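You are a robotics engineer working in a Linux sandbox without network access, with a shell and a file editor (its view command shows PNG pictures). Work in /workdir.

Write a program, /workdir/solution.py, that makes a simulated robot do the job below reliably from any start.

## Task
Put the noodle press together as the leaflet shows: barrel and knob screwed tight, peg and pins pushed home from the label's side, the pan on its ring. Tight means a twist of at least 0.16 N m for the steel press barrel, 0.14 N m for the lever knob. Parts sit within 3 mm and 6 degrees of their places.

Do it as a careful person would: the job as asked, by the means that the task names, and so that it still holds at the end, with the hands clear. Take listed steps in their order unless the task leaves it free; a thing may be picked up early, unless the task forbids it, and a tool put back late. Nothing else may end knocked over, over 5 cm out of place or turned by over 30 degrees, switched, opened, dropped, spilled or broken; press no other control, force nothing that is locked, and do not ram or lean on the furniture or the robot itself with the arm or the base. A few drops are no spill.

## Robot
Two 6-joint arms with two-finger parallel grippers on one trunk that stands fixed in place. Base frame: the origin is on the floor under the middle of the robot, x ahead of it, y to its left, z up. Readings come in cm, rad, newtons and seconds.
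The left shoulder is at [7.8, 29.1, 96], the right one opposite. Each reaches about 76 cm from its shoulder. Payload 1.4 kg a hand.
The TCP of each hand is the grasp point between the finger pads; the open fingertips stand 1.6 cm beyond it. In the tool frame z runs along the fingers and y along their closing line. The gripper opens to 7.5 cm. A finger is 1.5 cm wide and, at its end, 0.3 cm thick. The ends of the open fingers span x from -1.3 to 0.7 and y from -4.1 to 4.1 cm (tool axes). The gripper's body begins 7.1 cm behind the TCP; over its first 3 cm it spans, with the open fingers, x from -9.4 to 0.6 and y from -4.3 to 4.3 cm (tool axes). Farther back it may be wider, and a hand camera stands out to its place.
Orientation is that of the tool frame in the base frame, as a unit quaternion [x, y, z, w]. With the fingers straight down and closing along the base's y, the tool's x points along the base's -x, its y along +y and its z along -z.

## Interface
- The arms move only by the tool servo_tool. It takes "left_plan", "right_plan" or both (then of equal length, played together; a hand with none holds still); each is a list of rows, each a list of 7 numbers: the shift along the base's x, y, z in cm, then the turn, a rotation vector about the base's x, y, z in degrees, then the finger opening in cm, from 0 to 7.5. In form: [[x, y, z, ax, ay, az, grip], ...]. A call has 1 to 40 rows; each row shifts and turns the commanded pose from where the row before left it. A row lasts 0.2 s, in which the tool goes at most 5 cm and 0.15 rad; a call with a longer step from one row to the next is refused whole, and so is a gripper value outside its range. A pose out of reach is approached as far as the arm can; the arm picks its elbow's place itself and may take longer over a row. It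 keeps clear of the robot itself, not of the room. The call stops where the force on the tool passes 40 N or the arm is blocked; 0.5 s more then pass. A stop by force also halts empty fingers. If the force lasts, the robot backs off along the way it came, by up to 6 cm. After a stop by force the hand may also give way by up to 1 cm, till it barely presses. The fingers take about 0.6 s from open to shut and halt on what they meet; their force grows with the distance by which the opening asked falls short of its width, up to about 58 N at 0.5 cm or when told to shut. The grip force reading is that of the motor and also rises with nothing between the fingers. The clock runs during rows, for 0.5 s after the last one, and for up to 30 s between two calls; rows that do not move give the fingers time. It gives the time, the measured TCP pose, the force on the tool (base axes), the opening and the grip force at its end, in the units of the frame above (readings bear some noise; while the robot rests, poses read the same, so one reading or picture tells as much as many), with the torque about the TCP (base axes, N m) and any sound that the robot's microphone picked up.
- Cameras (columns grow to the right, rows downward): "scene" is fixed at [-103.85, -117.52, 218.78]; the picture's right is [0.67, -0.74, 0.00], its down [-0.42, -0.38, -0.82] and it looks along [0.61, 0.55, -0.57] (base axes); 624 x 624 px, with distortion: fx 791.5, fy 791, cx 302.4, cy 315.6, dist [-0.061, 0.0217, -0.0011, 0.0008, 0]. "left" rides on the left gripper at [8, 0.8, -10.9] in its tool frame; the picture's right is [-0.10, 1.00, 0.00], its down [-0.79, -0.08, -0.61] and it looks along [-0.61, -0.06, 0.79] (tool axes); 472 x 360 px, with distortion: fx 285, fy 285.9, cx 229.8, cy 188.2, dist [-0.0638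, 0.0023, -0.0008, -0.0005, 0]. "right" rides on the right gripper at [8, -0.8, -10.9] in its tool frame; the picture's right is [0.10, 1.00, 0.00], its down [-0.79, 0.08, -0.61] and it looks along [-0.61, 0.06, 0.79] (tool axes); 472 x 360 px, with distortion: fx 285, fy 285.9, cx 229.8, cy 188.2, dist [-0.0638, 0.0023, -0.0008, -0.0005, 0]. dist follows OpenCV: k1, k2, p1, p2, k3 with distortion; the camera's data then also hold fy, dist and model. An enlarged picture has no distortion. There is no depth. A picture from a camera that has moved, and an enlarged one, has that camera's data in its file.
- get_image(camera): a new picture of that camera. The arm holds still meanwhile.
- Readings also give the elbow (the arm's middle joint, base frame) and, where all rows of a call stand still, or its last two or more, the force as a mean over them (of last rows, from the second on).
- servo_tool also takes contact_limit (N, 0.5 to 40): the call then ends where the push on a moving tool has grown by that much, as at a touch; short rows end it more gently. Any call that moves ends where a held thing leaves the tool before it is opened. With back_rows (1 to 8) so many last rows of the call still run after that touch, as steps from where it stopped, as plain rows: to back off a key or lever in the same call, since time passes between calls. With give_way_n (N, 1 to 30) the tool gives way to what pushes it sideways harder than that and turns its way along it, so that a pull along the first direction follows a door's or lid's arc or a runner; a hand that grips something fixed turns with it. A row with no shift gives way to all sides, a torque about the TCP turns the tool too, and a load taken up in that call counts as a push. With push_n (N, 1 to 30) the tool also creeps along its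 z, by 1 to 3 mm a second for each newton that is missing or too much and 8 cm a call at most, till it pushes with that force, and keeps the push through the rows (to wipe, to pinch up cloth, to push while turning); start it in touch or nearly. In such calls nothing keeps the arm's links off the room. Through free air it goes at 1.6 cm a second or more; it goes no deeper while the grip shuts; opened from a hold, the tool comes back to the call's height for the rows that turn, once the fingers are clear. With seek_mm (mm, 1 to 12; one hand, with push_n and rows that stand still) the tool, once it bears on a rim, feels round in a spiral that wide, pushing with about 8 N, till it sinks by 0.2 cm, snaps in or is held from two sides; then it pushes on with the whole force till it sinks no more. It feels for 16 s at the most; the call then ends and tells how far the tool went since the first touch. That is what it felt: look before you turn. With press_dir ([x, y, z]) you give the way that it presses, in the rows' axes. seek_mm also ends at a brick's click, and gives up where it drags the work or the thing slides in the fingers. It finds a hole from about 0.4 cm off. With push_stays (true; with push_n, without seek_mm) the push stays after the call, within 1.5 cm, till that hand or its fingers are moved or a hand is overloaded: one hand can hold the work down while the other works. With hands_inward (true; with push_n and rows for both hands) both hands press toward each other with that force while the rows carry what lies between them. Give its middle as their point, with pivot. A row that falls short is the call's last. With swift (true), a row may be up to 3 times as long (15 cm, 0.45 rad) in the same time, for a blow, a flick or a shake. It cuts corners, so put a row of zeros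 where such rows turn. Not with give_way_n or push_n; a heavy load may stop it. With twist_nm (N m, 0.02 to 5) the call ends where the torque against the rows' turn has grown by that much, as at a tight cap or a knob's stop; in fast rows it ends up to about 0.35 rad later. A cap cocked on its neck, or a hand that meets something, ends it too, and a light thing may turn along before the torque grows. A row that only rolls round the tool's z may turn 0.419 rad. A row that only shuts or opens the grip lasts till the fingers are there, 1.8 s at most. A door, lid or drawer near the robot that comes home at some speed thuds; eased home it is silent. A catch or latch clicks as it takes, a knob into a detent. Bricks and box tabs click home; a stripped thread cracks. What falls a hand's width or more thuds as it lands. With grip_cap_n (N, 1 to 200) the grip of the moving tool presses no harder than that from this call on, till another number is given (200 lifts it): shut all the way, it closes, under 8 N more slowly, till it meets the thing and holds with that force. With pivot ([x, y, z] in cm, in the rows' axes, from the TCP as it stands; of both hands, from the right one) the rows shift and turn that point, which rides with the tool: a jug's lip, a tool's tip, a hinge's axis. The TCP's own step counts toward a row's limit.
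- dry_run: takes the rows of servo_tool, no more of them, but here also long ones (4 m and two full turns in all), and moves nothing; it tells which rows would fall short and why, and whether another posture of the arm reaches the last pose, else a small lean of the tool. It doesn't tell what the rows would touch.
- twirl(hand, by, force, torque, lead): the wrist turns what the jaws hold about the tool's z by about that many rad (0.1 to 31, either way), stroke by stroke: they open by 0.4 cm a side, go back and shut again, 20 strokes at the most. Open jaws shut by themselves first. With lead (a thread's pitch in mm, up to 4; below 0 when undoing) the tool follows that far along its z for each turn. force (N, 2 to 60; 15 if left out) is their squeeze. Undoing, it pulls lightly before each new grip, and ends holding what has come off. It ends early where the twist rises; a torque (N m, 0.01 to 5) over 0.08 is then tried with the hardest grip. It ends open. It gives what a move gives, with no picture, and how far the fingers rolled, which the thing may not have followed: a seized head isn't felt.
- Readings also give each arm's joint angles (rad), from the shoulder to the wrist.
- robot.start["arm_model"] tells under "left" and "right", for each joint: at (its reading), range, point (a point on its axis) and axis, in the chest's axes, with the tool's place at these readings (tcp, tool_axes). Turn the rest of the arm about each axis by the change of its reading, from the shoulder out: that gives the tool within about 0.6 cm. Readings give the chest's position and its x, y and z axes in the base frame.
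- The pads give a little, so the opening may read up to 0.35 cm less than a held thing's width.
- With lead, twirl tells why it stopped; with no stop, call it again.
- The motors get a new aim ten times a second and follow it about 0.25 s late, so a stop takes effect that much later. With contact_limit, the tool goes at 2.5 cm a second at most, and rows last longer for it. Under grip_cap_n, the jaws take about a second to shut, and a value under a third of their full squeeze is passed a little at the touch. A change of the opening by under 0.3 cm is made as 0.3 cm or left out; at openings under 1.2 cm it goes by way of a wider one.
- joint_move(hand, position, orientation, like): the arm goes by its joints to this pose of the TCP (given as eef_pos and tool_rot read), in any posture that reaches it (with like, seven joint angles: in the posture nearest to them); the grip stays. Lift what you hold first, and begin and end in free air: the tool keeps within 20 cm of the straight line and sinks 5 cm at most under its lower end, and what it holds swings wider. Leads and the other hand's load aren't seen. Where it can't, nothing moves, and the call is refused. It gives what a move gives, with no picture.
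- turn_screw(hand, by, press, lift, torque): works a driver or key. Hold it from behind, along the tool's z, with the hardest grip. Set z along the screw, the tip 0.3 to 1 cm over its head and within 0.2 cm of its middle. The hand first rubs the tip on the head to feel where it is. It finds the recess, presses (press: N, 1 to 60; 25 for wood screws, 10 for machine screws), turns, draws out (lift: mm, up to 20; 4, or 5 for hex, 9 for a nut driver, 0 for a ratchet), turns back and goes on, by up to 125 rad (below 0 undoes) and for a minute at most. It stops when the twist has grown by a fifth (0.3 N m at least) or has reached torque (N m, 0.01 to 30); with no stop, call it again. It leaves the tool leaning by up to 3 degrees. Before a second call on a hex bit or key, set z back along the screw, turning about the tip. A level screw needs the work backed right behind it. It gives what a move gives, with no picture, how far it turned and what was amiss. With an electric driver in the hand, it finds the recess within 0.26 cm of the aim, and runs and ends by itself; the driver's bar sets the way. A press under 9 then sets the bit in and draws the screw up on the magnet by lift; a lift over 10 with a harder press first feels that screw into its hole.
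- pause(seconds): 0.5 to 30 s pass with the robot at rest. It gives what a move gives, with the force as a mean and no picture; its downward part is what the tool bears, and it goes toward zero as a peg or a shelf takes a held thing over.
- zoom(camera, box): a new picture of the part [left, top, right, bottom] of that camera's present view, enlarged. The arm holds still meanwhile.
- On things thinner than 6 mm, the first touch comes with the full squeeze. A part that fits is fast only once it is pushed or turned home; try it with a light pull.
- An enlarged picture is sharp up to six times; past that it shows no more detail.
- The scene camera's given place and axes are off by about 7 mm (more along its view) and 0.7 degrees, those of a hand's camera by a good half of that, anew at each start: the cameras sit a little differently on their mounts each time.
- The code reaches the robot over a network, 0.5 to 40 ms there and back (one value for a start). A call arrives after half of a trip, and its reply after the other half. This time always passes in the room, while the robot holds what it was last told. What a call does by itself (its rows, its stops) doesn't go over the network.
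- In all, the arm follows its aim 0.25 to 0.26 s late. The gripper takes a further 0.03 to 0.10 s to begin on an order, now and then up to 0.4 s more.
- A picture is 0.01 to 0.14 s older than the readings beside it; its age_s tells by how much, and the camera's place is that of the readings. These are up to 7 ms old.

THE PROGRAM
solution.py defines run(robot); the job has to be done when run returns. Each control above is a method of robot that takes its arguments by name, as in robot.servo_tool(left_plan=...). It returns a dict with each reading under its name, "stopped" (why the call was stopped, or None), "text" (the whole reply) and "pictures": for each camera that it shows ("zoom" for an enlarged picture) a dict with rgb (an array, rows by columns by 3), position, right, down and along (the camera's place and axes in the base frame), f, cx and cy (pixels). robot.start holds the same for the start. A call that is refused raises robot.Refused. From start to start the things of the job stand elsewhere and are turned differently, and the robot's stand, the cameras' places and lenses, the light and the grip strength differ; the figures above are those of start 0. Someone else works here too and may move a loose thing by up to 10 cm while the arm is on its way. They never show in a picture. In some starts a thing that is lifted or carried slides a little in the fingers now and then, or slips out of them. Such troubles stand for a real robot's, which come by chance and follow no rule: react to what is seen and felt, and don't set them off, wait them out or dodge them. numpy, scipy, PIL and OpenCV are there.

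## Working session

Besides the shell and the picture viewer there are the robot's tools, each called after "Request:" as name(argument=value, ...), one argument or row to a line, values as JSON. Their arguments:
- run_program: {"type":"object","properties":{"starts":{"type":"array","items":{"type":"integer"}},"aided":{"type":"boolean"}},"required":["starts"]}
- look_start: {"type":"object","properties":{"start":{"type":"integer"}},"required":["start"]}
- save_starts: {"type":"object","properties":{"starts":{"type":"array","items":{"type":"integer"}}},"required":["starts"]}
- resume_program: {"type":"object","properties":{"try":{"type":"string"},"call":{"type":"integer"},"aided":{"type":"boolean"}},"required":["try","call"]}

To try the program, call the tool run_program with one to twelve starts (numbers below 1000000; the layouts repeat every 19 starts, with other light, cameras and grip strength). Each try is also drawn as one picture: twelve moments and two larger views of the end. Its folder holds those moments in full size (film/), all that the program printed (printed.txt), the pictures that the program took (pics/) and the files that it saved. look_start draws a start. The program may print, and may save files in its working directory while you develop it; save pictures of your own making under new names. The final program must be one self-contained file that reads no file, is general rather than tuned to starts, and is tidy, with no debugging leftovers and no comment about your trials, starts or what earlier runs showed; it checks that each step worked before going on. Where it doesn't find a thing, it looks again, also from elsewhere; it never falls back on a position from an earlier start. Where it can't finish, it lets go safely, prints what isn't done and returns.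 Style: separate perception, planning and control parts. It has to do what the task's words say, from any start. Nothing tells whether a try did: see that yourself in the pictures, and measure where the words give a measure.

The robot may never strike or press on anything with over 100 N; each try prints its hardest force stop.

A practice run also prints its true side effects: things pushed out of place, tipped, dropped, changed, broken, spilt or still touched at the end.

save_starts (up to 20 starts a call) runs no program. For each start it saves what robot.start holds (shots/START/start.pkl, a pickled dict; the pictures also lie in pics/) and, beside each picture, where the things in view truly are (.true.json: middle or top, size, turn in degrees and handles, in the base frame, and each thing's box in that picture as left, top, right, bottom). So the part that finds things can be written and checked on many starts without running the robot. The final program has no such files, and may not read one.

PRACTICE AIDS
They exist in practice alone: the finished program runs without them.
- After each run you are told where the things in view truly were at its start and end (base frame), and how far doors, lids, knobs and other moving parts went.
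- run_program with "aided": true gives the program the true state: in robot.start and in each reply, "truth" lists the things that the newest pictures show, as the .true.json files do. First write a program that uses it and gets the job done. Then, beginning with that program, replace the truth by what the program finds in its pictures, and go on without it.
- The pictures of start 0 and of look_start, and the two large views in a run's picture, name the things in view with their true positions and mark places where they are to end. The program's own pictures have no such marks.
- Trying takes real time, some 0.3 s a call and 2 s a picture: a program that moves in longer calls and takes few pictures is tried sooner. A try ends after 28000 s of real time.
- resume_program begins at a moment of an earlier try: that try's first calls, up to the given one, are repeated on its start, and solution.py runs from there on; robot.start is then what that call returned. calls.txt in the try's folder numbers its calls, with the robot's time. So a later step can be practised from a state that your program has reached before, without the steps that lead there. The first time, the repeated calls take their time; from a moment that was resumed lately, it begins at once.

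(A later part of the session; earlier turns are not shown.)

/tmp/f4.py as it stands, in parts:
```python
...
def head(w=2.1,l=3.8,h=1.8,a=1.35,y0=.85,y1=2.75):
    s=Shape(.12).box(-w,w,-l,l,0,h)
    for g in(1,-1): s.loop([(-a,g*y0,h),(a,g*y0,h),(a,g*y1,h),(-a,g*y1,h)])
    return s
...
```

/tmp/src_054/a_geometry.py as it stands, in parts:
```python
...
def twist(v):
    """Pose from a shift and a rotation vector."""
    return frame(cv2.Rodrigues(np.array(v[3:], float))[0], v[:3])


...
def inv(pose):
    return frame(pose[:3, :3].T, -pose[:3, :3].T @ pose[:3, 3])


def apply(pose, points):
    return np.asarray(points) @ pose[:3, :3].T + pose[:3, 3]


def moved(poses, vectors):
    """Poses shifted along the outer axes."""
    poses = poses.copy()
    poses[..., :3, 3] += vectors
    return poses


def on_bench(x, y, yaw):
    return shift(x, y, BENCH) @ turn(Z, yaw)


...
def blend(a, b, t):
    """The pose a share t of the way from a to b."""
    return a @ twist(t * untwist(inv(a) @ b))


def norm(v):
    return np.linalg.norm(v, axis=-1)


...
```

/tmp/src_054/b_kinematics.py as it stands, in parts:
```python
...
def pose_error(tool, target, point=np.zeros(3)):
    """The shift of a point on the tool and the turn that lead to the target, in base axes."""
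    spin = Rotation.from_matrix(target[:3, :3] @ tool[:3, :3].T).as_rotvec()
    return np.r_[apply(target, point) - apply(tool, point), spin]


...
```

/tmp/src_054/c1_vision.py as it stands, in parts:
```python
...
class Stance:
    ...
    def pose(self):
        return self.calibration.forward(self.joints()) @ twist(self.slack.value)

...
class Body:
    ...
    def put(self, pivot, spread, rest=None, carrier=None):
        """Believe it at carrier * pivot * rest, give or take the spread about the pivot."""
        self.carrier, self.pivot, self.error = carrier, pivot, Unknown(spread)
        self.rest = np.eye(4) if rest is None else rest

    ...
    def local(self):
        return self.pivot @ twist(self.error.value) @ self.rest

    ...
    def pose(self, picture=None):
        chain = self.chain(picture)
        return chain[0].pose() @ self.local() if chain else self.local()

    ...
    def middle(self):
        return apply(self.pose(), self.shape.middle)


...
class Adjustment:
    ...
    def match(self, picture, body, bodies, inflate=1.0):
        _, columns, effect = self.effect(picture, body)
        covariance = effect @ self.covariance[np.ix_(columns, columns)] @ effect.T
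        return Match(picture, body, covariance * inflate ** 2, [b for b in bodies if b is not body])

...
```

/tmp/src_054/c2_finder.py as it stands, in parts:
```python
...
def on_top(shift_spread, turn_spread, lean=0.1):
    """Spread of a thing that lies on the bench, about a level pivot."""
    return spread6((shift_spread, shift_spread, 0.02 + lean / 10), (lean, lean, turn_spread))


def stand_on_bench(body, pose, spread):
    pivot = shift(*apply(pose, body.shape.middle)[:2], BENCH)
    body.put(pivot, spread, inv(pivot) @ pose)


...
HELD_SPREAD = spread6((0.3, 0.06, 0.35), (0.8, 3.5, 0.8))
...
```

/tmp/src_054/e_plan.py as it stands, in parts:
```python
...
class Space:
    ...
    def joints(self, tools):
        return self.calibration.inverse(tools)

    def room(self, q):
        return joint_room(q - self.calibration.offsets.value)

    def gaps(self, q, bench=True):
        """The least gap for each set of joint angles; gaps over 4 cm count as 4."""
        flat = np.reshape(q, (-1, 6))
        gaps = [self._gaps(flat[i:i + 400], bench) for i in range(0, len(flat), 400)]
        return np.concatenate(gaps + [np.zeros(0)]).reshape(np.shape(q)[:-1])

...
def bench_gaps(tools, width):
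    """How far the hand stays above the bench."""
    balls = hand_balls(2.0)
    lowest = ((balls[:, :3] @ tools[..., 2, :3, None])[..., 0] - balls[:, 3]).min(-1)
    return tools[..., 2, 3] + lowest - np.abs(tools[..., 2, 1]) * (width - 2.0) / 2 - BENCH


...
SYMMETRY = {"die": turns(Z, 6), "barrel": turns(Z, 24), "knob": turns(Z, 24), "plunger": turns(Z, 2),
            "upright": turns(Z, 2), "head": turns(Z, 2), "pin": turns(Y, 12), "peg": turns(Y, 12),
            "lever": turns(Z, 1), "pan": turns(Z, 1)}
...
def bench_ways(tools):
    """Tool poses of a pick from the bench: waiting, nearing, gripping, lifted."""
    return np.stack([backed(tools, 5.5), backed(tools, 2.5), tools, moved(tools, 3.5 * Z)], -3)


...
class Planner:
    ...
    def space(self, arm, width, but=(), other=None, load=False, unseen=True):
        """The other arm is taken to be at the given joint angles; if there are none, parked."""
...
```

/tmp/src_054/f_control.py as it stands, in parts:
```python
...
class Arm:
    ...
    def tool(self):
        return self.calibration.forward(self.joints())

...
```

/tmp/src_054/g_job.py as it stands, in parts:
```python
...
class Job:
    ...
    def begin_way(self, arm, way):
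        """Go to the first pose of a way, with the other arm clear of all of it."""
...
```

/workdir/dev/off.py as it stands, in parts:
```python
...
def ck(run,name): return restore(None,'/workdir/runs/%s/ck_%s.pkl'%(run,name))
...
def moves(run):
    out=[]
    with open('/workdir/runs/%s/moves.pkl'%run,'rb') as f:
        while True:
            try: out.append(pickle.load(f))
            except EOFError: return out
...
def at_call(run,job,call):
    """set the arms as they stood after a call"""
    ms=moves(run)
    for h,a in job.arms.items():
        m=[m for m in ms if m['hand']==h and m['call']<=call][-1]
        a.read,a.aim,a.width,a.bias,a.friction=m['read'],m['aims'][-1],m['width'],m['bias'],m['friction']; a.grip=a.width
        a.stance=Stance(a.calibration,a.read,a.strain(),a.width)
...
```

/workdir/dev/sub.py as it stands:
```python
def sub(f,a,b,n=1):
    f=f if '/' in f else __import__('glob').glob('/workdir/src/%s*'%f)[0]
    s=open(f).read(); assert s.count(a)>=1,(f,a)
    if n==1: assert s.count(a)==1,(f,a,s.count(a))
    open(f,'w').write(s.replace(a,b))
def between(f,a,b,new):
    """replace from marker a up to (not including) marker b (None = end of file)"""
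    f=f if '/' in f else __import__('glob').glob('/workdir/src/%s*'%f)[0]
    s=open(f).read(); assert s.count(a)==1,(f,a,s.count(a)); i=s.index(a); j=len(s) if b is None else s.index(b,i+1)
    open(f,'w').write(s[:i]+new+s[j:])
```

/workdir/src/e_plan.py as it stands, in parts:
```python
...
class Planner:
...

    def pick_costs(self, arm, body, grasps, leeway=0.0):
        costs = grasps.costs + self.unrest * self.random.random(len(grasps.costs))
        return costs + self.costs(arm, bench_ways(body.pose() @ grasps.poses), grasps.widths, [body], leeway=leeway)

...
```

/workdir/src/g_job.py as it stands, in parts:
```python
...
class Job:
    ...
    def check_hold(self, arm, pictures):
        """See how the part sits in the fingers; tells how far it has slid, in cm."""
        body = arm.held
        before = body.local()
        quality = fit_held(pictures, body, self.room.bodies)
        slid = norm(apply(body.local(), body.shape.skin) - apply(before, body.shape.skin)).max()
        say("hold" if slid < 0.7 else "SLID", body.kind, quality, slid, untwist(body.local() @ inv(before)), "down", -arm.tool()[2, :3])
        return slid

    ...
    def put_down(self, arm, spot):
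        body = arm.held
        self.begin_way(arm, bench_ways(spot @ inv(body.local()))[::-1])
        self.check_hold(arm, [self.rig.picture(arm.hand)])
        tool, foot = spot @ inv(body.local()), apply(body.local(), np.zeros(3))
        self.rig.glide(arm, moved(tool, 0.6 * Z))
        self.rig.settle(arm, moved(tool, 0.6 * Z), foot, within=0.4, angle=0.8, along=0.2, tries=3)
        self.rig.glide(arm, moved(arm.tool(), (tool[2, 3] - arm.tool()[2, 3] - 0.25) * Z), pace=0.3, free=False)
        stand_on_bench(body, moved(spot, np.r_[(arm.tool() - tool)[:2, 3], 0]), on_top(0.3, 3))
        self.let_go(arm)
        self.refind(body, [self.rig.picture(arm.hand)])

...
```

Request:
run_program(
  starts=[175,177,178,179,180,181,182,183,184,185,186,187],
)

```text
start 175: the program ran to its end; ended at 2245 s after 1207 calls; force stops 0; side effects: none; picture: runs/054_start175/film.png
truly, at the start (base frame, cm): noodle press stand middle [49.9, 6.5, 83.9], turned 117.0 degrees; brass noodle die middle [47.2, 28.9, 75.2], turned -36.0 degrees; forked plunger middle [25.8, 5.2, 79.0], turned -130.0 degrees; press upright middle [55.0, -24.9, 82.5], turned 10.0 degrees; press upright middle [67.6, -25.1, 82.5], turned 175.0 degrees; head block middle [52.3, -33.3, 74.9], turned -176.0 degrees; press lever middle [32.6, 46.9, 75.3], turned 112.0 degrees; long wooden peg middle [35.9, -16.0, 75.6], turned -96.0 degrees; red-headed steel pin middle [34.8, -38.3, 74.6], turned -176.0 degrees; red-headed steel pin middle [43.8, -16.3, 74.6], turned -180.0 degrees; small noodle pan middle [56.5, 48.5, 76.0], turned -84.0 degrees; steel press barrel middle [63.4, 32.7, 76.5], turned 82.0 degrees; lever knob middle [70.3, -30.6, 75.7], turned 148.0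 degrees; pin rest middle [34.5, -20.9, 75.0], turned -96.0 degrees
truly, at the end (base frame, cm): noodle press stand middle [40.5, 22.9, 83.9], turned -157.0 degrees; brass noodle die middle [36.8, 21.4, 85.9], turned -157.0 degrees; forked plunger middle [36.8, 21.4, 90.0], turned 22.0 degrees; press upright middle [49.9, 25.0, 91.0], turned 23.0 degrees; press upright middle [48.5, 28.4, 91.0], turned -157.0 degrees; head block middle [49.2, 26.7, 98.4], turned -157.0 degrees; press lever middle [37.4, 21.7, 93.8], turned -157.0 degrees; long wooden peg middle [48.9, 27.3, 84.0], turned -157.0 degrees; red-headed steel pin middle [48.9, 27.3, 93.8], turned -156.0 degrees; red-headed steel pin middle [36.9, 21.3, 93.8], turned -158.0 degrees; small noodle pan middle [35.3, 24.8, 77.6], turned -156.0 degrees; steel press barrel middle [36.8, 21.4, 89.0], turned -29.0 degrees; lever knob middle [25.9, 16.9, 95.8], turned 157.0 degrees; pin rest middle [34.5, -20.5, 75.0], turned -97.0 degrees
END 1207 12

start 177: the program ran to its end; ended at 2093 s after 1162 calls; force stops 0; side effects: none; picture: runs/054_start177/film.png
truly, at the start (base frame, cm): noodle press stand middle [52.0, 23.8, 83.9], turned -94.0 degrees; brass noodle die middle [28.7, 19.8, 75.2], turned 119.0 degrees; forked plunger middle [36.1, 65.8, 79.0], turned -17.0 degrees; press upright middle [29.2, -4.5, 82.5], turned 93.0 degrees; press upright middle [49.9, -11.5, 82.5], turned -154.0 degrees; head block middle [74.6, -9.6, 74.9], turned -159.0 degrees; press lever middle [37.8, 44.0, 75.3], turned 91.0 degrees; long wooden peg middle [32.8, -21.0, 74.6], turned 119.0 degrees; red-headed steel pin middle [36.2, 21.8, 74.6], turned 150.0 degrees; red-headed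 steel pin middle [52.3, -20.3, 74.6], turned -78.0 degrees; small noodle pan middle [64.8, 61.7, 76.0], turned -74.0 degrees; steel press barrel middle [31.5, 57.5, 76.5], turned -113.0 degrees; lever knob middle [36.6, -28.8, 75.7], turned 76.0 degrees; pin rest middle [34.5, -5.0, 75.0], turned -90.0 degrees; slotted block middle [52.0, -2.0, 75.3], turned -90.0 degrees
truly, at the end (base frame, cm): noodle press stand middle [41.8, 23.1, 83.9], turned -160.0 degrees; brass noodle die middle [38.0, 21.7, 85.9], turned -40.0 degrees; forked plunger middle [38.0, 21.7, 90.0], turned 19.0 degrees; press upright middle [51.3, 24.7, 91.0], turned -159.0 degrees; press upright middle [50.0, 28.1, 91.0], turned -159.0 degrees; head block middle [50.7, 26.4, 98.4], turned -159.0 degrees; press lever middle [38.6, 22.0, 93.8], turned -160.0 degrees; red-headed steel pin middle [50.4, 27.1, 93.8], turned -159.0 degrees; red-headed steel pin middle [38.1, 21.6, 93.8], turned -161.0 degrees; small noodle pan middle [36.6, 25.1, 77.6], turned -158.0 degrees; steel press barrel middle [38.0, 21.7, 89.0], turned 26.0 degrees; lever knob middle [26.9, 17.7, 95.8], turned -118.0 degrees
END 1162 12

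start 178: the program ran to its end; ended at 2130 s after 1159 calls; force stops 0; side effects: none; picture: runs/054_start178/film.png
truly, at the start (base frame, cm): noodle press stand middle [54.3, 26.0, 83.9], turned -91.0 degrees; brass noodle die middle [48.4, 45.5, 75.2], turned -9.0 degrees; forked plunger middle [38.1, 58.0, 79.0], turned 164.0 degrees; press upright middle [67.1, -22.0, 82.5], turned 57.0 degrees; press upright middle [29.6, -11.0, 82.5], turned 147.0 degrees; head block middle [73.2, -7.9, 74.9], turned -122.0 degrees; press lever middle [34.8, 23.2, 75.3], turned -128.0 degrees; long wooden peg middle [34.6, 6.2, 75.6], turned -76.0 degrees; red-headed steel pin middle [40.8, -24.2, 74.6], turned -149.0 degrees; red-headed steel pin middle [25.4, 5.2, 74.6], turned 16.0 degrees; small noodle pan middle [71.0, 60.3, 76.0], turned 163.0 degrees; steel press barrel middle [39.7, 42.1, 76.5], turned 150.0 degrees; lever knob middle [40.4, -16.3, 75.7], turned -119.0 degrees; pin rest middle [34.9, 1.1, 75.0], turned -76.0 degrees; slotted block middle [52.0, -2.0, 75.3], turned -90.0 degrees
truly, at the end (base frame, cm): noodle press stand middle [41.2, 23.2, 83.9], turned -156.0 degrees; brass noodle die middle [37.6, 21.5, 85.9], turned 24.0 degrees; forked plunger middle [37.6, 21.6, 90.0], turned -156.0 degrees; press upright middle [49.2, 28.6, 91.0], turned 24.0 degrees; press upright middle [50.6, 25.3, 91.0], turned -156.0 degrees; head block middle [49.9, 27.0, 98.4], turned -156.0 degrees; press lever middle [38.2, 21.9, 93.8], turned -156.0 degrees; red-headed steel pin middle [37.7, 21.4, 93.8], turned -156.0 degrees; small noodle pan middle [35.9, 24.9, 77.6], turned -156.0 degrees; steel press barrel middle [37.6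, 21.5, 89.0], turned -175.0 degrees; lever knob middle [26.8, 16.8, 95.8], turned -81.0 degrees
END 1159 12

start 179: the program ran to its end; ended at 2215 s after 1205 calls; force stops 1, the hardest at 42 N; side effects: none; picture: runs/054_start179/film.png
truly, at the start (base frame, cm): noodle press stand middle [53.6, 27.6, 83.9], turned -64.0 degrees; brass noodle die middle [55.8, 51.9, 75.2], turned 43.0 degrees; forked plunger middle [30.3, 50.0, 79.0], turned 106.0 degrees; press upright middle [56.8, -14.8, 82.5], turned -55.0 degrees; press upright middle [39.6, -3.2, 82.5], turned -72.0 degrees; head block middle [70.3, -6.4, 74.9], turned -94.0 degrees; press lever middle [31.9, 32.7, 75.3], turned -111.0 degrees; long wooden peg middle [27.1, 11.2, 74.6], turned 22.0 degrees; red-headed steel pin middle [37.4, -11.4, 74.6], turned 77.0 degrees; red-headed steel pin middle [45.4, -12.7, 74.6], turned 23.0 degrees; small noodle pan middle [64.1, 70.0, 76.0], turned 15.0 degrees; steel press barrel middle [35.1, 60.7, 76.5], turned -120.0 degrees; lever knob middle [37.0, -18.4, 75.7], turned 77.0 degrees
truly, at the end (base frame, cm): noodle press stand middle [41.8, 23.5, 83.9], turned -157.0 degrees; brass noodle die middle [38.2, 22.0, 85.9], turned -98.0 degrees; forked plunger middle [38.2, 22.0, 90.0], turned 22.0 degrees; press upright middle [49.9, 28.8, 91.0], turned 23.0 degrees; press upright middle [51.3, 25.5, 91.0], turned 23.0 degrees; head block middle [50.6, 27.2, 98.4], turned 23.0 degrees; press lever middle [38.8, 22.3, 93.8], turned -157.0 degrees; red-headed steel pin middle [50.3, 27.8, 93.8], turned -157.0 degrees; red-headed steel pin middle [38.2, 21.9, 93.8], turned -158.0 degrees; small noodle pan middle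 [36.6, 25.4, 77.6], turned -158.0 degrees; steel press barrel middle [38.2, 22.0, 89.0], turned -143.0 degrees; lever knob middle [27.3, 17.5, 95.8], turned 14.0 degrees
END 1205 12

start 180: the program ran to its end; ended at 2472 s after 1312 calls; force stops 0; side effects: none; picture: runs/054_start180/film.png
truly, at the start (base frame, cm): noodle press stand middle [54.4, 28.2, 83.9], turned -91.0 degrees; brass noodle die middle [58.7, 52.4, 75.2], turned -169.0 degrees; forked plunger middle [41.3, 37.8, 79.0], turned -4.0 degrees; press upright middle [69.9, 16.9, 82.5], turned 119.0 degrees; press upright middle [68.6, 23.1, 82.5], turned -12.0 degrees; head block middle [53.1, -12.0, 74.9], turned 174.0 degrees; press lever middle [36.4, 55.6, 75.3], turned 81.0 degrees; long wooden peg middle [46.5, -14.6, 74.6], turned -12.0 degrees; red-headed steel pin middle [33.7, -14.1, 74.6], turned 108.0 degrees; red-headed steel pin middle [33.7, -5.1, 74.6], turned -165.0 degrees; small noodle pan middle [54.1, 71.3, 76.0], turned -75.0 degrees; steel press barrel middle [66.9, 55.2, 76.5], turned 18.0 degrees; lever knob middle [34.3, 20.0, 75.7], turned 87.0 degrees; pin rest middle [39.5, 0.0, 75.0], turned -90.0 degrees; slotted block middle [57.0, 3.0, 75.3], turned -90.0 degrees
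truly, at the end (base frame, cm): noodle press stand middle [40.6, 23.0, 83.9], turned -157.0 degrees; brass noodle die middle [36.9, 21.4, 85.9], turned 83.0 degrees; forked plunger middle [36.9, 21.4, 90.0], turned 23.0 degrees; press upright middle [48.6, 28.3, 91.0], turned 23.0 degrees; press upright middle [50.1, 25.0, 91.0], turned 23.0 degrees; head block middle [49.3, 26.6, 98.4], turned 23.0 degrees; press lever middle [37.5, 21.7, 93.8], turned -157.0 degrees; long wooden peg middle [49.1, 27.3, 84.0], turned -157.0 degrees; red-headed steel pin middle [49.0, 27.3, 93.8], turned -156.0 degrees; red-headed steel pin middle [37.0, 21.3, 93.8], turned -157.0 degrees; small noodle pan middle [35.4, 24.8, 77.6], turned -157.0 degrees; steel press barrel middle [36.9, 21.4, 89.0], turned 173.0 degrees; lever knob middle [26.1, 16.9, 95.8], turned -38.0 degrees
END 1312 12

start 181: the program ran to its end; ended at 2149 s after 1239 calls; force stops 0; side effects: none; picture: runs/054_start181/film.png
truly, at the start (base frame, cm): noodle press stand middle [53.1, 27.5, 83.9], turned 90.0 degrees; brass noodle die middle [31.7, 48.5, 75.2], turned -51.0 degrees; forked plunger middle [63.6, 47.4, 79.0], turned 168.0 degrees; press upright middle [40.0, 9.2, 82.5], turned 103.0 degrees; press upright middle [54.6, -24.5, 82.5], turned 16.0 degrees; head block middle [63.7, -16.4, 74.9], turned -133.0 degrees; press lever middle [27.2, 18.1, 75.3], turned -90.0 degrees; long wooden peg middle [34.9, 4.3, 74.6], turned 93.0 degrees; red-headed steel pin middle [36.9, -7.7, 75.6], turned -83.0 degrees; red-headed steel pin middle [37.7, -20.0, 74.6], turned 109.0 degrees; small noodle pan middle [50.0, 58.2, 76.0], turned -89.0 degrees; steel press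 barrel middle [39.1, 32.8, 76.5], turned 110.0 degrees; lever knob middle [47.2, -16.0, 75.7], turned -63.0 degrees; pin rest middle [37.4, -7.7, 75.0], turned -83.0 degrees; slotted block middle [52.0, -2.0, 75.3], turned -90.0 degrees
truly, at the end (base frame, cm): noodle press stand middle [41.4, 22.3, 83.9], turned -155.0 degrees; brass noodle die middle [37.7, 20.6, 85.9], turned 144.0 degrees; press upright middle [50.8, 24.6, 91.0], turned -155.0 degrees; press upright middle [49.3, 27.9, 91.0], turned 25.0 degrees; head block middle [50.0, 26.2, 98.4], turned -155.0 degrees; press lever middle [38.4, 21.0, 93.8], turned -156.0 degrees; long wooden peg middle [49.7, 27.0, 84.0], turned -155.0 degrees; red-headed steel pin middle [49.7, 26.8, 93.8], turned -156.0 degrees; small noodle pan middle [36.0, 24.1, 77.6], turned -155.0 degrees; steel press barrel middle [37.7, 20.6, 89.0], turned -104.0 degrees; lever knob middle [27.0, 15.8, 95.8], turned 133.0 degrees
END 1239 12

start 182: the program ran to its end; ended at 2186 s after 1195 calls; force stops 0; side effects: none; picture: runs/054_start182/film.png
truly, at the start (base frame, cm): noodle press stand middle [45.0, 14.5, 83.9], turned -91.0 degrees; brass noodle die middle [57.7, 25.8, 75.2], turned -74.0 degrees; forked plunger middle [43.8, 43.6, 79.0], turned -164.0 degrees; press upright middle [54.1, -23.5, 82.5], turned 98.0 degrees; press upright middle [58.1, 7.4, 82.5], turned -131.0 degrees; head block middle [42.3, -28.3, 74.9], turned 106.0 degrees; press lever middle [30.4, 21.6, 75.3], turned -93.0 degrees; long wooden peg middle [36.0, -10.5, 74.6], turned 25.0 degrees; red-headed steel pin middle [59.1, -30.1, 74.6], turned 117.0 degrees; red-headed steel pin middle [20.0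, -13.0, 74.6], turned -176.0 degrees; small noodle pan middle [35.3, 57.0, 76.0], turned 131.0 degrees; steel press barrel middle [62.8, 41.6, 76.5], turned 130.0 degrees; lever knob middle [57.2, -16.5, 75.7], turned -39.0 degrees; pin rest middle [29.5, -15.0, 75.0], turned -90.0 degrees; slotted block middle [47.0, -12.0, 75.3], turned -90.0 degrees
truly, at the end (base frame, cm): noodle press stand middle [41.0, 22.6, 83.9], turned -158.0 degrees; brass noodle die middle [37.3, 21.1, 85.9], turned 22.0 degrees; forked plunger middle [37.3, 21.1, 90.0], turned -158.0 degrees; press upright middle [49.1, 27.8, 91.0], turned 22.0 degrees; press upright middle [50.5, 24.5, 91.0], turned -158.0 degrees; head block middle [49.8, 26.2, 98.4], turned -158.0 degrees; press lever middle [38.0, 21.4, 93.8], turned -158.0 degrees; red-headed steel pin middle [37.4, 21.0, 93.8], turned -158.0 degrees; red-headed steel pin middle [49.5, 26.9, 93.8], turned -157.0 degrees; small noodle pan middle [35.9, 24.6, 77.6], turned -158.0 degrees; steel press barrel middle [37.3, 21.1, 89.0], turned -68.0 degrees; lever knob middle [26.4, 16.7, 95.8], turned 31.0 degrees
END 1195 12

start 183: the program ran to its end; ended at 2340 s after 1216 calls; force stops 0; side effects: none; picture: runs/054_start183/film.png
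truly, at the start (base frame, cm): noodle press stand middle [50.5, 18.0, 83.9], turned -90.0 degrees; brass noodle die middle [28.8, 38.2, 75.2], turned -154.0 degrees; forked plunger middle [39.3, 27.8, 79.0], turned -13.0 degrees; press upright middle [63.7, -0.9, 82.5], turned -150.0 degrees; press upright middle [66.0, 14.2, 82.5], turned -99.0 degrees; head block middle [64.5, -24.5, 74.9], turned -14.0 degrees; press lever middle [30.3, 18.9, 75.3], turned -102.0 degrees; long wooden peg middle [39.0, 17.5, 74.6], turned -171.0 degrees; red-headed steel pin middle [44.7, -24.1, 74.6], turned -43.0 degrees; red-headed steel pin middle [27.1, -5.4, 74.6], turned -123.0 degrees; small noodle pan middle [53.7, 45.9, 76.0], turned -20.0 degrees; steel press barrel middle [38.9, 50.2, 76.5], turned 56.0 degrees; lever knob middle [26.4, -18.4, 75.7], turned 130.0 degrees; pin rest middle [34.5, -10.0, 75.0], turned -90.0 degrees; slotted block middle [52.0, -7.0, 75.3], turned -90.0 degrees
truly, at the end (base frame, cm): noodle press stand middle [41.1, 23.1, 83.9], turned -158.0 degrees; brass noodle die middle [37.4, 21.6, 85.9], turned -158.0 degrees; forked plunger middle [37.4, 21.6, 90.0], turned -158.0 degrees; press upright middle [49.2, 28.3, 91.0], turned -158.0 degrees; press upright middle [50.5, 25.0, 91.0], turned -158.0 degrees; head block middle [49.9, 26.7, 98.4], turned 22.0 degrees; press lever middle [38.1, 21.9, 93.8], turned -158.0 degrees; long wooden peg middle [49.6, 27.3, 84.0], turned -158.0 degrees; red-headed steel pin middle [37.4, 21.5, 93.8], turned -158.0 degrees; red-headed steel pin middle [49.6, 27.3, 93.8], turned 20.0 degrees; small noodle pan middle [35.9, 25.0, 77.6], turned -159.0 degrees; steel press barrel middle [37.4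, 21.6, 89.0], turned -145.0 degrees; lever knob middle [26.5, 17.3, 95.8], turned -85.0 degrees
END 1216 12

start 184: the program ran to its end; ended at 2176 s after 1208 calls; force stops 0; side effects: none; picture: runs/054_start184/film.png
truly, at the start (base frame, cm): noodle press stand middle [44.8, 19.9, 83.9], turned 90.0 degrees; brass noodle die middle [42.4, 45.4, 75.2], turned 114.0 degrees; forked plunger middle [59.3, 55.3, 79.0], turned -69.0 degrees; press upright middle [40.6, 0.2, 82.5], turned -169.0 degrees; press upright middle [61.9, 5.5, 82.5], turned 159.0 degrees; head block middle [53.7, -10.9, 74.9], turned -100.0 degrees; press lever middle [60.3, 29.8, 75.3], turned 88.0 degrees; long wooden peg middle [31.8, 16.5, 74.6], turned -8.0 degrees; red-headed steel pin middle [32.3, -17.5, 74.6], turned -10.0 degrees; small noodle pan middle [45.3, 57.2, 76.0], turned 89.0 degrees; steel press barrel middle [30.9, 52.8, 76.5], turned -25.0 degrees; lever knob middle [28.3, 2.9, 75.7], turned -84.0 degrees; pin rest middle [34.5, -5.0, 75.0], turned -90.0 degrees; slotted block middle [52.0, -2.0, 75.3], turned -90.0 degrees
truly, at the end (base frame, cm): noodle press stand middle [41.5, 22.6, 83.9], turned -154.0 degrees; brass noodle die middle [38.0, 20.8, 85.9], turned 86.0 degrees; forked plunger middle [37.9, 20.8, 90.0], turned 26.0 degrees; press upright middle [50.8, 25.2, 91.0], turned -154.0 degrees; press upright middle [49.2, 28.4, 91.0], turned -153.0 degrees; head block middle [50.0, 26.8, 98.4], turned 26.0 degrees; press lever middle [38.6, 21.2, 93.8], turned -154.0 degrees; red-headed steel pin middle [38.0, 20.7, 93.8], turned -154.0 degrees; small noodle pan middle [36.1, 24.1, 77.6], turned -153.0 degrees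; steel press barrel middle [38.0, 20.8, 89.0], turned 32.0 degrees; lever knob middle [27.4, 15.7, 95.8], turned 35.0 degrees
END 1208 12

start 185: the program ran to its end; ended at 2234 s after 1177 calls; force stops 0; side effects: none; picture: runs/054_start185/film.png
truly, at the start (base frame, cm): noodle press stand middle [48.1, 32.6, 83.9], turned 0.0 degrees; brass noodle die middle [35.3, 65.5, 75.2], turned -70.0 degrees; forked plunger middle [46.0, 57.3, 79.0], turned 173.0 degrees; press upright middle [43.0, 14.5, 82.5], turned -179.0 degrees; press upright middle [51.6, 19.3, 82.5], turned 9.0 degrees; head block middle [61.0, 12.1, 74.9], turned 9.0 degrees; press lever middle [50.0, 48.2, 75.3], turned 16.0 degrees; long wooden peg middle [31.7, 10.8, 74.6], turned -85.0 degrees; red-headed steel pin middle [46.5, -7.2, 74.6], turned -69.0 degrees; red-headed steel pin middle [46.0, -15.0, 74.6], turned 38.0 degrees; small noodle pan middle [50.2, 74.4, 76.0], turned 110.0 degrees; steel press barrel middle [30.8, 46.1, 76.5], turned 177.0 degrees; lever knob middle [65.1, -9.6, 75.7], turned 42.0 degrees; pin rest middle [29.5, 0.0, 75.0], turned -90.0 degrees; slotted block middle [47.0, 3.0, 75.3], turned -90.0 degrees
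truly, at the end (base frame, cm): noodle press stand middle [40.4, 23.0, 83.9], turned -161.0 degrees; forked plunger middle [36.6, 21.7, 90.0], turned -161.0 degrees; press upright middle [50.0, 24.5, 91.0], turned -161.0 degrees; press upright middle [48.8, 27.9, 91.0], turned 20.0 degrees; head block middle [49.4, 26.2, 98.4], turned -160.0 degrees; press lever middle [37.4, 22.0, 93.8], turned -161.0 degrees; long wooden peg middle [49.1, 26.8, 84.0], turned -160.0 degrees; red-headed steel pin middle [49.1, 26.9, 93.8], turned -160.0 degrees; red-headed steel pin middle [36.7, 21.6, 93.8], turned -161.0 degrees; small noodle pan middle [35.3, 25.3, 77.6], turned -160.0 degrees; steel press barrel middle [36.6, 21.7, 89.0], turned -30.0 degrees
END 1177 12

start 186: the program ran to its end; ended at 2179 s after 1227 calls; force stops 0; side effects: none; picture: runs/054_start186/film.png
truly, at the start (base frame, cm): noodle press stand middle [52.1, 24.1, 83.9], turned 91.0 degrees; brass noodle die middle [30.9, 12.7, 75.2], turned -130.0 degrees; forked plunger middle [22.5, 40.3, 79.0], turned 56.0 degrees; press upright middle [34.2, -25.3, 82.5], turned -36.0 degrees; press upright middle [33.1, 4.2, 82.5], turned -46.0 degrees; head block middle [58.2, -15.7, 74.9], turned -16.0 degrees; press lever middle [38.7, 52.4, 75.3], turned 49.0 degrees; long wooden peg middle [35.8, -14.6, 74.6], turned -174.0 degrees; red-headed steel pin middle [22.6, 6.1, 74.6], turned 18.0 degrees; red-headed steel pin middle [41.3, -24.6, 74.6], turned 110.0 degrees; small noodle pan middle [60.1, 56.2, 76.0], turned 153.0 degrees; steel press barrel middle [32.3, 33.7, 76.5], turned -48.0 degrees; lever knob middle [56.4, -6.3, 75.7], turned -96.0 degrees; pin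 rest middle [29.5, -10.0, 75.0], turned -90.0 degrees; slotted block middle [47.0, -7.0, 75.3], turned -90.0 degrees
truly, at the end (base frame, cm): noodle press stand middle [40.8, 22.9, 83.9], turned -156.0 degrees; brass noodle die middle [37.1, 21.3, 85.9], turned -37.0 degrees; press upright middle [48.8, 28.4, 91.0], turned 24.0 degrees; press upright middle [50.2, 25.1, 91.0], turned 24.0 degrees; head block middle [49.5, 26.7, 98.4], turned -156.0 degrees; press lever middle [37.8, 21.6, 93.8], turned -157.0 degrees; long wooden peg middle [49.2, 27.4, 84.0], turned -156.0 degrees; red-headed steel pin middle [49.2, 27.4, 93.8], turned -156.0 degrees; small noodle pan middle [35.5, 24.7, 77.6], turned -156.0 degrees; steel press barrel middle [37.1, 21.3, 89.0], turned 36.0 degrees; lever knob middle [26.4, 16.7, 95.8], turned -73.0 degrees
END 1227 12

start 187: the program ran to its end; ended at 1995 s after 1103 calls; force stops 0; side effects: none; picture: runs/054_start187/film.png
truly, at the start (base frame, cm): noodle press stand middle [51.2, 23.5, 83.9], turned 40.0 degrees; brass noodle die middle [33.8, 50.8, 75.2], turned 117.0 degrees; forked plunger middle [27.9, 65.5, 79.0], turned -18.0 degrees; press upright middle [30.0, -20.6, 82.5], turned -173.0 degrees; press upright middle [48.9, -8.7, 82.5], turned -163.0 degrees; head block middle [49.6, -20.5, 74.9], turned -47.0 degrees; press lever middle [31.2, 24.8, 75.3], turned -92.0 degrees; long wooden peg middle [28.1, -8.2, 74.6], turned -176.0 degrees; red-headed steel pin middle [27.5, 18.6, 74.6], turned 1.0 degrees; red-headed steel pin middle [41.8, -14.4, 74.6], turned 13.0 degrees; small noodle pan middle [63.2, 60.3, 76.0], turned 48.0 degrees; steel press barrel middle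 [44.3, 44.6, 76.5], turned 78.0 degrees; lever knob middle [70.3, -6.9, 75.7], turned 176.0 degrees; pin rest middle [34.5, -5.0, 75.0], turned -90.0 degrees; slotted block middle [52.0, -2.0, 75.3], turned -90.0 degrees
truly, at the end (base frame, cm): noodle press stand middle [39.9, 22.5, 83.9], turned -153.0 degrees; brass noodle die middle [36.3, 20.7, 85.9], turned 27.0 degrees; forked plunger middle [36.3, 20.7, 90.0], turned 27.0 degrees; press upright middle [47.6, 28.4, 91.0], turned -153.0 degrees; press upright middle [49.2, 25.2, 91.0], turned -153.0 degrees; head block middle [48.5, 26.8, 98.4], turned -153.0 degrees; press lever middle [37.0, 21.1, 93.8], turned -153.0 degrees; long wooden peg middle [48.1, 27.4, 84.0], turned -153.0 degrees; red-headed steel pin middle [48.1, 27.4, 93.8], turned -153.0 degrees; red-headed steel pin middle [36.4, 20.6, 93.8], turned -153.0 degrees; small noodle pan middle [34.7, 24.0, 77.6], turned -153.0 degrees; steel press barrel middle [36.3, 20.7, 89.0], turned 103.0 degrees; lever knob middle [25.9, 15.5, 95.8], turned 14.0 degrees
END 1103 12
```

```bash
cd /workdir; for d in runs/054_start*; do echo "== ${d#*start}"; grep -h "TROUBLE\|GIVEN UP\|!!.*\(thud\|force\)" $d/log.txt | cut -c1-130 | head -12; done
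```

```text
== 175
[567] TROUBLE the pan is not where it was
[664] TROUBLE the rest is not where it was
[1175] TROUBLE the pan is off its seat
== 177
[884] TROUBLE the pan is not where it was
[1133] TROUBLE the pan is off its seat
== 178
[135] TROUBLE stopped in row 6 (left hand): the held thing left the tool; the commanded pose is now the measured one
[167] TROUBLE the barrel is not where it was
== 179
[800] !! [] stopped in row 3 (right hand): the force on the tool passed its limit at 42 N (the readings are from after the stop); 
[800] TROUBLE stopped in row 3 (right hand): the force on the tool passed its limit at 42 N (the readings are from after the stop)
[816] !! ['heard: thud'] stopped in row 37 (right hand): the held thing left the tool; the commanded pose is now the measured one
[816] TROUBLE stopped in row 37 (right hand): the held thing left the tool; the commanded pose is now the measured one
[1140] TROUBLE the pan is not where it was
== 180
[223] TROUBLE the barrel is not where it was
[264] TROUBLE stopped in row 9 (left hand): the held thing left the tool; the commanded pose is now the measured one
[364] TROUBLE stopped in row 6 (left hand): the held thing left the tool; the commanded pose is now the measured one
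== 181
[189] TROUBLE the leaflet is not where it was
[1111] TROUBLE the pivot pin is off its seat
[1203] TROUBLE the pan is off its seat
== 182
[300] TROUBLE stopped in row 6 (left hand): the held thing left the tool; the commanded pose is now the measured one
[873] TROUBLE the head is not where it was
== 183
[322] TROUBLE stopped in row 6 (left hand): the held thing left the tool; the commanded pose is now the measured one
[377] TROUBLE missed the plunger
[387] TROUBLE the plunger is not where it was
[429] TROUBLE stopped in row 6 (left hand): the held thing left the tool; the commanded pose is now the measured one
== 184
[122] TROUBLE the stand is not where it was
[559] TROUBLE stopped in row 6 (left hand): the held thing left the tool; the commanded pose is now the measured one
[742] TROUBLE stopped in row 8 (left hand): the held thing left the tool; the commanded pose is now the measured one
[1140] TROUBLE the pan is off its seat
[1177] TROUBLE the pan is off its seat
== 185
[96] TROUBLE stopped in row 6 (left hand): the held thing left the tool; the commanded pose is now the measured one
[209] TROUBLE the stand is not where it was
[243] TROUBLE the stand is not where it was
== 186
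[112] TROUBLE the lever is not where it was
[294] TROUBLE stopped in row 6 (left hand): the held thing left the tool; the commanded pose is now the measured one
[874] TROUBLE the pivot pin is off its seat
== 187
[109] TROUBLE the pin is not where it was
```

```bash
cd /workdir; for d in runs/054_start*; do echo "== ${d#*start}"; grep -h "set on 0.0\|inspect pan" $d/log.txt | cut -c1-100; done; awk -F'[][]' '$2>=785 && $2<=817' runs/054_start179/log.txt | grep -v "set_aim\|leads" | cut -c1-190
```

```text
== 175
[1164] set on 0.0 [ 0.01 -0.01  0.01]
[1172] inspect pan 0.64 [ 0.11 -0.27  0.05] [ 0.19 -0.03 -1.1 ]
[1175] inspect pan 0.6 [ 0.14 -0.25  0.05] [ 0.23 -0.03 -1.1 ]
[1185] inspect pan 0.7 [ 0.17 -0.14  0.08] [ 0.24 -0.12 -0.48]
[1188] inspect pan 0.64 [ 0.17 -0.14  0.08] [ 0.24 -0.17 -0.5 ]
[1196] set on 0.0 [-0.02 -0.01  0.11]
[1204] inspect pan 0.75 [-0.01  0.   -0.  ] [-0.06  0.13  0.54]
== 177
[1122] set on 0.0 [-0.01 -0.05  0.14]
[1130] inspect pan 0.62 [ 0.03 -0.3   0.05] [ 0.17 -0.02 -1.15]
[1133] inspect pan 0.6 [ 0.02 -0.27  0.05] [ 0.25 -0.1  -0.98]
[1143] inspect pan 0.75 [ 0.06 -0.13 -0.02] [ 0.07 -0.04 -0.51]
[1152] set on 0.0 [ 0.01 -0.   -0.01]
[1160] inspect pan 0.75 [ 0.04  0.09 -0.02] [-0.05  0.06  1.09]
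== 178
[1148] set on 0.0 [0.1  0.07 0.02]
[1156] inspect pan 0.73 [ 0.15  0.01 -0.02] [-0.13  0.02 -0.18]
== 179
[1194] set on 0.0 [ 0.01 -0.04  0.01]
[1202] inspect pan 0.7 [ 0.06 -0.07  0.09] [ 0.14 -0.08 -0.26]
== 180
[1302] set on 0.0 [ 0.01  0.05 -0.03]
[1310] inspect pan 0.57 [ 0.04 -0.12  0.04] [ 0.24 -0.1  -0.34]
== 181
[1191] set on 0.0 [-0.02 -0.06  0.05]
[1200] inspect pan 0.6 [ 0.12 -0.26  0.05] [ 0.25 -0.09 -0.73]
[1203] inspect pan 0.59 [ 0.14 -0.23  0.05] [ 0.34 -0.14 -0.71]
[1212] inspect pan 0.68 [ 0.18 -0.11  0.08] [ 0.4  -0.16 -0.31]
[1215] inspect pan 0.64 [ 0.18 -0.11  0.07] [ 0.42 -0.2  -0.31]
[1224] set on 0.0 [-0.02 -0.01  0.21]
[1232] inspect pan 0.65 [ 0.07 -0.17  0.1 ] [0.13 0.01 0.21]
[1235] inspect pan 0.62 [ 0.07 -0.17  0.1 ] [ 0.14 -0.04  0.18]
== 182
[1184] set on 0.0 [0.06 0.04 0.02]
[1193] inspect pan 0.74 [ 0.02 -0.02 -0.02] [-0.1   0.07 -0.33]
== 183
[1205] set on 0.0 [ 0.02  0.06 -0.04]
[1213] inspect pan 0.63 [ 0.03 -0.08  0.04] [ 0.29 -0.06 -1.08]
== 184
[1129] set on 0.0 [0.03 0.01 0.11]
[1137] inspect pan 0.71 [ 0.16 -0.29  0.11] [-0.   -0.02  0.62]
[1140] inspect pan 0.67 [ 0.16 -0.29  0.1 ] [ 0.03 -0.07  0.61]
[1148] inspect pan 0.71 [ 0.14 -0.28  0.1 ] [ 0.09 -0.09  0.53]
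[1151] inspect pan 0.67 [ 0.14 -0.28  0.1 ] [ 0.12 -0.12  0.52]
[1165] set on 0.0 [0.03 0.16 0.16]
[1174] inspect pan 0.78 [ 0.21  0.23 -0.02] [-0.13 -0.02  0.76]
[1177] inspect pan 0.77 [ 0.21  0.22 -0.01] [-0.22  0.06  0.77]
[1186] inspect pan 0.77 [ 0.19  0.21 -0.01] [-0.25  0.11  0.81]
[1189] inspect pan 0.76 [ 0.19  0.21 -0.01] [-0.24  0.06  0.76]
[1197] set on 0.0 [ 0.02 -0.02  0.08]
[1205] inspect pan 0.7 [ 0.13 -0.06  0.1 ] [ 0.07 -0.01  0.98]
== 185
[1167] set on 0.0 [0.03 0.01 0.16]
[1175] inspect pan 0.69 [-0.02 -0.13  0.1 ] [ 0.08 -0.1  -0.  ]
== 186
[1217] set on 0.0 [ 0.02  0.03 -0.01]
[1225] inspect pan 0.75 [ 0.09  0.03 -0.01] [-0.05  0.01  0.06]
== 187
[1092] set on 0.0 [-0.    0.05  0.02]
[1100] inspect pan 0.62 [-0.01  0.08 -0.04] [-0.01  0.04 -0.4 ]
[785] measure [(0.7, 760), (0.57, 937), (0.7, 164)] stand [ 0.09 -0.01  0.07  0.    0.   -0.  ] part [ 0.07 -0.06 -0.03 -0.03 -0.   -0.  ] slack [-0.06  0.07 -0.1   0.   -0.   -0.  ] guides 
[785] inspect pivot pin 0.7 [ 0.07 -0.06 -0.03] [-1.45 -0.   -0.17]
[785] CHECKPOINT pivot pin again9 real 1812 s
[785] relay head right [ 46.5  -14.5    1.57] 5.33 0.0
[788] refind head 0.75 156 [ 0.  -0.2 -0.1 -0. ]
[788] paint head 0.69 3605 0.75
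[792] closing False [ 0.09 -0.1  -0.04]
[793] grip head right 4.12 [ 0.08 -0.08 -0.05  0.   -0.    0.  ]
[796] SLID head 0.84 1.82 [-0.07 -0.04  0.62 -0.    0.23 -0.  ] down [0.75 0.01 0.66]
[800] !! [] stopped in row 3 (right hand): the force on the tool passed its limit at 42 N (the readings are from after the stop); the commanded pose is now the measured one
[800] TROUBLE stopped in row 3 (right hand): the force on the tool passed its limit at 42 N (the readings are from after the stop); the commanded pose is now the measured one
[801] search ['stand'] 3
[815] found [('pin', array([37.29, 23.97, -2.75]), np.float64(1.0)), ('barrel', array([37.96, 22.36, -2.75]), np.float64(1.0))]
[815] line up head block inf
[816] !! ['heard: thud'] stopped in row 37 (right hand): the held thing left the tool; the commanded pose is now the measured one
[816] TROUBLE stopped in row 37 (right hand): the held thing left the tool; the commanded pose is now the measured one
[817] search ['head'] 3
```

```bash
cd /workdir; cat > /tmp/o8.py <<'EOF'
exec(open('/workdir/dev/off.py').read()); import re
for f in sorted(_g.glob('/workdir/runs/05[0-4]*/log.txt')+_g.glob('/workdir/runs/04[679]*/log.txt')):
    R=f.split('/')[3]
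    for l in open(f):
        m=re.match(r'\[(\d+)\] !!.*(limit at \d+ N|blocked)',l)
        if m:
            mv=[x for x in moves(R) if x['call']==int(m[1])]
            print(R,m[1],m[2],[(x['hand'],x['who'],x['held']) for x in mv][:1])
R='054_start179'; job=ck(R,'pivot_pin_again9')
for c in (796,797,798,799,800):
    at_call(R,job,c); a=job.arms['right']; head=[b for b in job.room.bodies if b.kind=='head']
    print(c,a.tool()[:3,3],a.tool()[2,:3],a.force,'bench',bench_gaps(a.tool(),a.width),'gaps',job.planner.space(a,a.width,head).gaps(a.joints(),bench=False))
EOF
python3 /tmp/o8.py; sed -n '/^class Space/,/^def straight/p;/^def bench_gaps/,/^def way_costs/p' src/e_plan.py
```

```text
046_start102 80 limit at 51 N [('left', ['pick', 'grip', 'close_on', 'set_grip'], None)]
047_start116 598 limit at 111 N [('left', ['begin_way', 'go', 'travel', 'follow'], None)]
049_start125 668 limit at 40 N [('right', ['pick', 'grip', 'close_on', 'set_grip'], None)]
051_start141 855 blocked [('left', ['persist', 'install', 'insert', 'relax'], 'pin')]
051_start141 1506 blocked [('left', ['enter', 'aim', 'settle', 'follow'], 'pin')]
051_start141 1508 blocked [('left', ['install', 'insert', 'glide', 'follow'], 'pin')]
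054_start179 800 limit at 42 N [('right', ['relay', 'put_down', 'settle', 'follow'], 'head')]
796 [ 43.36 -14.64  78.95] [-0.75 -0.01 -0.66] [-7.8 -8.6 -2.6] bench 3.3966123897968856 gaps 3.869009394686227
797 [ 42.45 -14.18  76.96] [-0.87 -0.03 -0.49] [-7.8 -8.6 -2.6] bench -1.2299994123734166 gaps 1.0436980819864687
798 [ 42.47 -14.24  77.01] [-0.88 -0.03 -0.48] [-7.8 -8.6 -2.6] bench -1.2306974141137061 gaps 1.0774395691173368
799 [ 42.49 -14.32  76.97] [-0.87 -0.03 -0.48] [-7.8 -8.6 -2.6] bench -1.2602776265777464 gaps 1.0432916896673476
800 [ 42.47 -14.1   77.08] [-0.87 -0.03 -0.48] [-7.8 -8.6 -2.6] bench -1.1214759237553409 gaps 1.161446449953138
class Space:
    """The clearance of one arm, and of what it carries, from everything else."""

    def __init__(self, arm, solids, other, width, load=None):
        self.hand, self.calibration, self.other, self.width = arm.hand, arm.calibration, other, width
        self.solids = [(shape, inv(pose), apply(pose, shape.middle), pad) for shape, pose, pad in solids]
        self.riding = hand_balls(width)
        self.riding[-len(HAND_BALLS):, 3] += 0.4
        self.outer = len(self.riding) - 2
        if load is not None:
            self.riding = np.vstack([self.riding, np.c_[load, np.zeros(len(load))]])

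    def joints(self, tools):
        return self.calibration.inverse(tools)

    def room(self, q):
        return joint_room(q - self.calibration.offsets.value)

    def gaps(self, q, bench=True):
        """The least gap for each set of joint angles; gaps over 4 cm count as 4."""
        flat = np.reshape(q, (-1, 6))
        gaps = [self._gaps(flat[i:i + 400], bench) for i in range(0, len(flat), 400)]
        return np.concatenate(gaps + [np.zeros(0)]).reshape(np.shape(q)[:-1])

    def _gaps(self, q, bench):
        centres, radii = self.calibration.balls(q, self.riding)
        riders = len(self.riding)
        own = norm(centres[:, self.outer:riders, None] - centres[:, None, riders + 3:]) - radii[riders + 3:]
        least = np.minimum((own - radii[self.outer:riders, None]).min((1, 2)) + 1.0, 4.0)
        centres, radii = centres[:, :-3], radii[:-3] + 0.8 * (np.arange(len(radii) - 3) >= riders)
        gaps = centres[..., 2] - radii - BENCH if bench else np.full(centres.shape[:2], 4.0)
        squares = (centres ** 2).sum(-1)
        for shape, back, middle, pad in self.solids:
            near = squares - 2 * centres @ middle + middle @ middle < (shape.radius + radii + pad + 4) ** 2
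            if near.any():
                found = shape.distance(apply(back, centres[near])) - radii[np.nonzero(near)[1]] - pad
                gaps[near] = np.minimum(gaps[near], found)
        if self.other is not None:
            balls, sizes = self.other
            apart = np.sqrt(np.maximum(squares[..., None] - 2 * centres @ balls.T + (balls ** 2).sum(1), 0))
            gaps = np.minimum(gaps, (apart - sizes).min(-1) - radii - 0.6)
        return np.minimum(gaps.min(1), least)


def straight(a, b, step=0.035):
def bench_gaps(tools, width):
    """How far the hand stays above the bench."""
    balls = hand_balls(2.0)
    lowest = ((balls[:, :3] @ tools[..., 2, :3, None])[..., 0] - balls[:, 3]).min(-1)
    return tools[..., 2, 3] + lowest - np.abs(tools[..., 2, 1]) * (width - 2.0) / 2 - BENCH


def way_costs(space, ways, leeway=0.0):
```

```bash
cd /workdir; cat > /tmp/e4.py <<'EOF'
exec(open('/workdir/dev/sub.py').read())
sub('e_','''    def pick_costs(self''','''    def setting_down(self, arm, spot, planned):
        """The tool's pose that puts its part on a spot. A part that has swung is levelled as far as the hand has room."""
        space, level = self.space(arm, arm.width, unseen=False), spot @ inv(arm.held.local())
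        tools = np.array([blend(level, planned, share) for share in np.linspace(0, 1, 7)])
        lowest = np.array([apply(tool @ arm.held.local(), arm.held.shape.skin)[:, 2].min() for tool in tools])
        tools[:, 2, 3] += lowest[0] - lowest
        *gaps, planned_gap = np.nan_to_num(space.gaps(space.joints(np.array([*tools, planned]))), nan=-9.0)
        return tools[np.minimum(gaps, np.clip(planned_gap, -1, 0) - 0.7).argmax()]

    def pick_costs(self''')
sub('g_','''        body = arm.held
        self.begin_way(arm, bench_ways(spot @ inv(body.local()))[::-1])
''','''        body, planned = arm.held, spot @ inv(arm.held.local())
        self.begin_way(arm, bench_ways(planned)[::-1])
''')
sub('g_','tool, foot = spot @ inv(body.local()), apply','tool, foot = self.planner.setting_down(arm, spot, planned), apply')
sub('g_','''        stand_on_bench(body, moved(spot, np.r_[(arm.tool() - tool)[:2, 3], 0]), on_top(0.3, 3))
''','''        stand_on_bench(body, moved(spot, (body.middle() - apply(spot, body.shape.middle)) * (1, 1, 0)), on_top(0.3, 3))
''')
EOF
python3 /tmp/e4.py; cat > /tmp/o9.py <<'EOF'
exec(open('/workdir/dev/off.py').read())
R='054_start179'; job=ck(R,'pivot_pin_again9'); head=[b for b in job.room.bodies if b.kind=='head'][0]; a=job.arms['right']
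at_call(R,job,793); L=inv(a.tool())@head.pose(); at_call(R,job,796); spot=on_bench(46.5,-14.5,1.57)
spot=min((spot@s for s in SYMMETRY['head']),key=lambda s:norm(pose_error(s@inv(L),a.tool())[3:]))
planned=spot@inv(L); a.held=head
for sw in (0,.05,.23,.5,-.2):
    head.put(twist(np.array([-.07,-.04,2.7*sw,0,sw,0])),HELD_SPREAD,L,a)
    t=job.planner.setting_down(a,spot,planned); print(sw,t[:3,3],t[2,:3],bench_gaps(t,4.2).round(2),'part tilt',np.degrees(np.arccos(min(1,(t@head.local())[2,2]))).round(1),apply(t@head.local(),head.shape.skin)[:,2].min().round(2))
EOF
python3 /tmp/o9.py; grep -h "SLID\|^\[[0-9]*\] hold" runs/054_start*/log.txt | awk '{print $2,$3}' | sort | uniq -c | grep SLID
```

```text
0 [ 43.88 -14.57  75.84] [-0.76 -0.01 -0.64] 0.29 part tilt 0.0 74.0
0.05 [ 43.78 -14.57  75.92] [-0.8  -0.01 -0.61] -0.18 part tilt 0.0 74.0
0.23 [ 43.63 -14.59  76.9 ] [-0.83 -0.01 -0.55] -0.15 part tilt 6.6 74.0
0.5 [ 43.48 -14.59  78.5 ] [-0.86 -0.01 -0.51] 0.71 part tilt 19.1 74.0
-0.2 [ 44.21 -14.58  75.42] [-0.62 -0.01 -0.78] -0.24 part tilt 0.0 74.0
      1 SLID head
      2 SLID lever
      7 SLID pan
      1 SLID peg
      8 SLID pin
      1 SLID plunger
      2 SLID upright
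```

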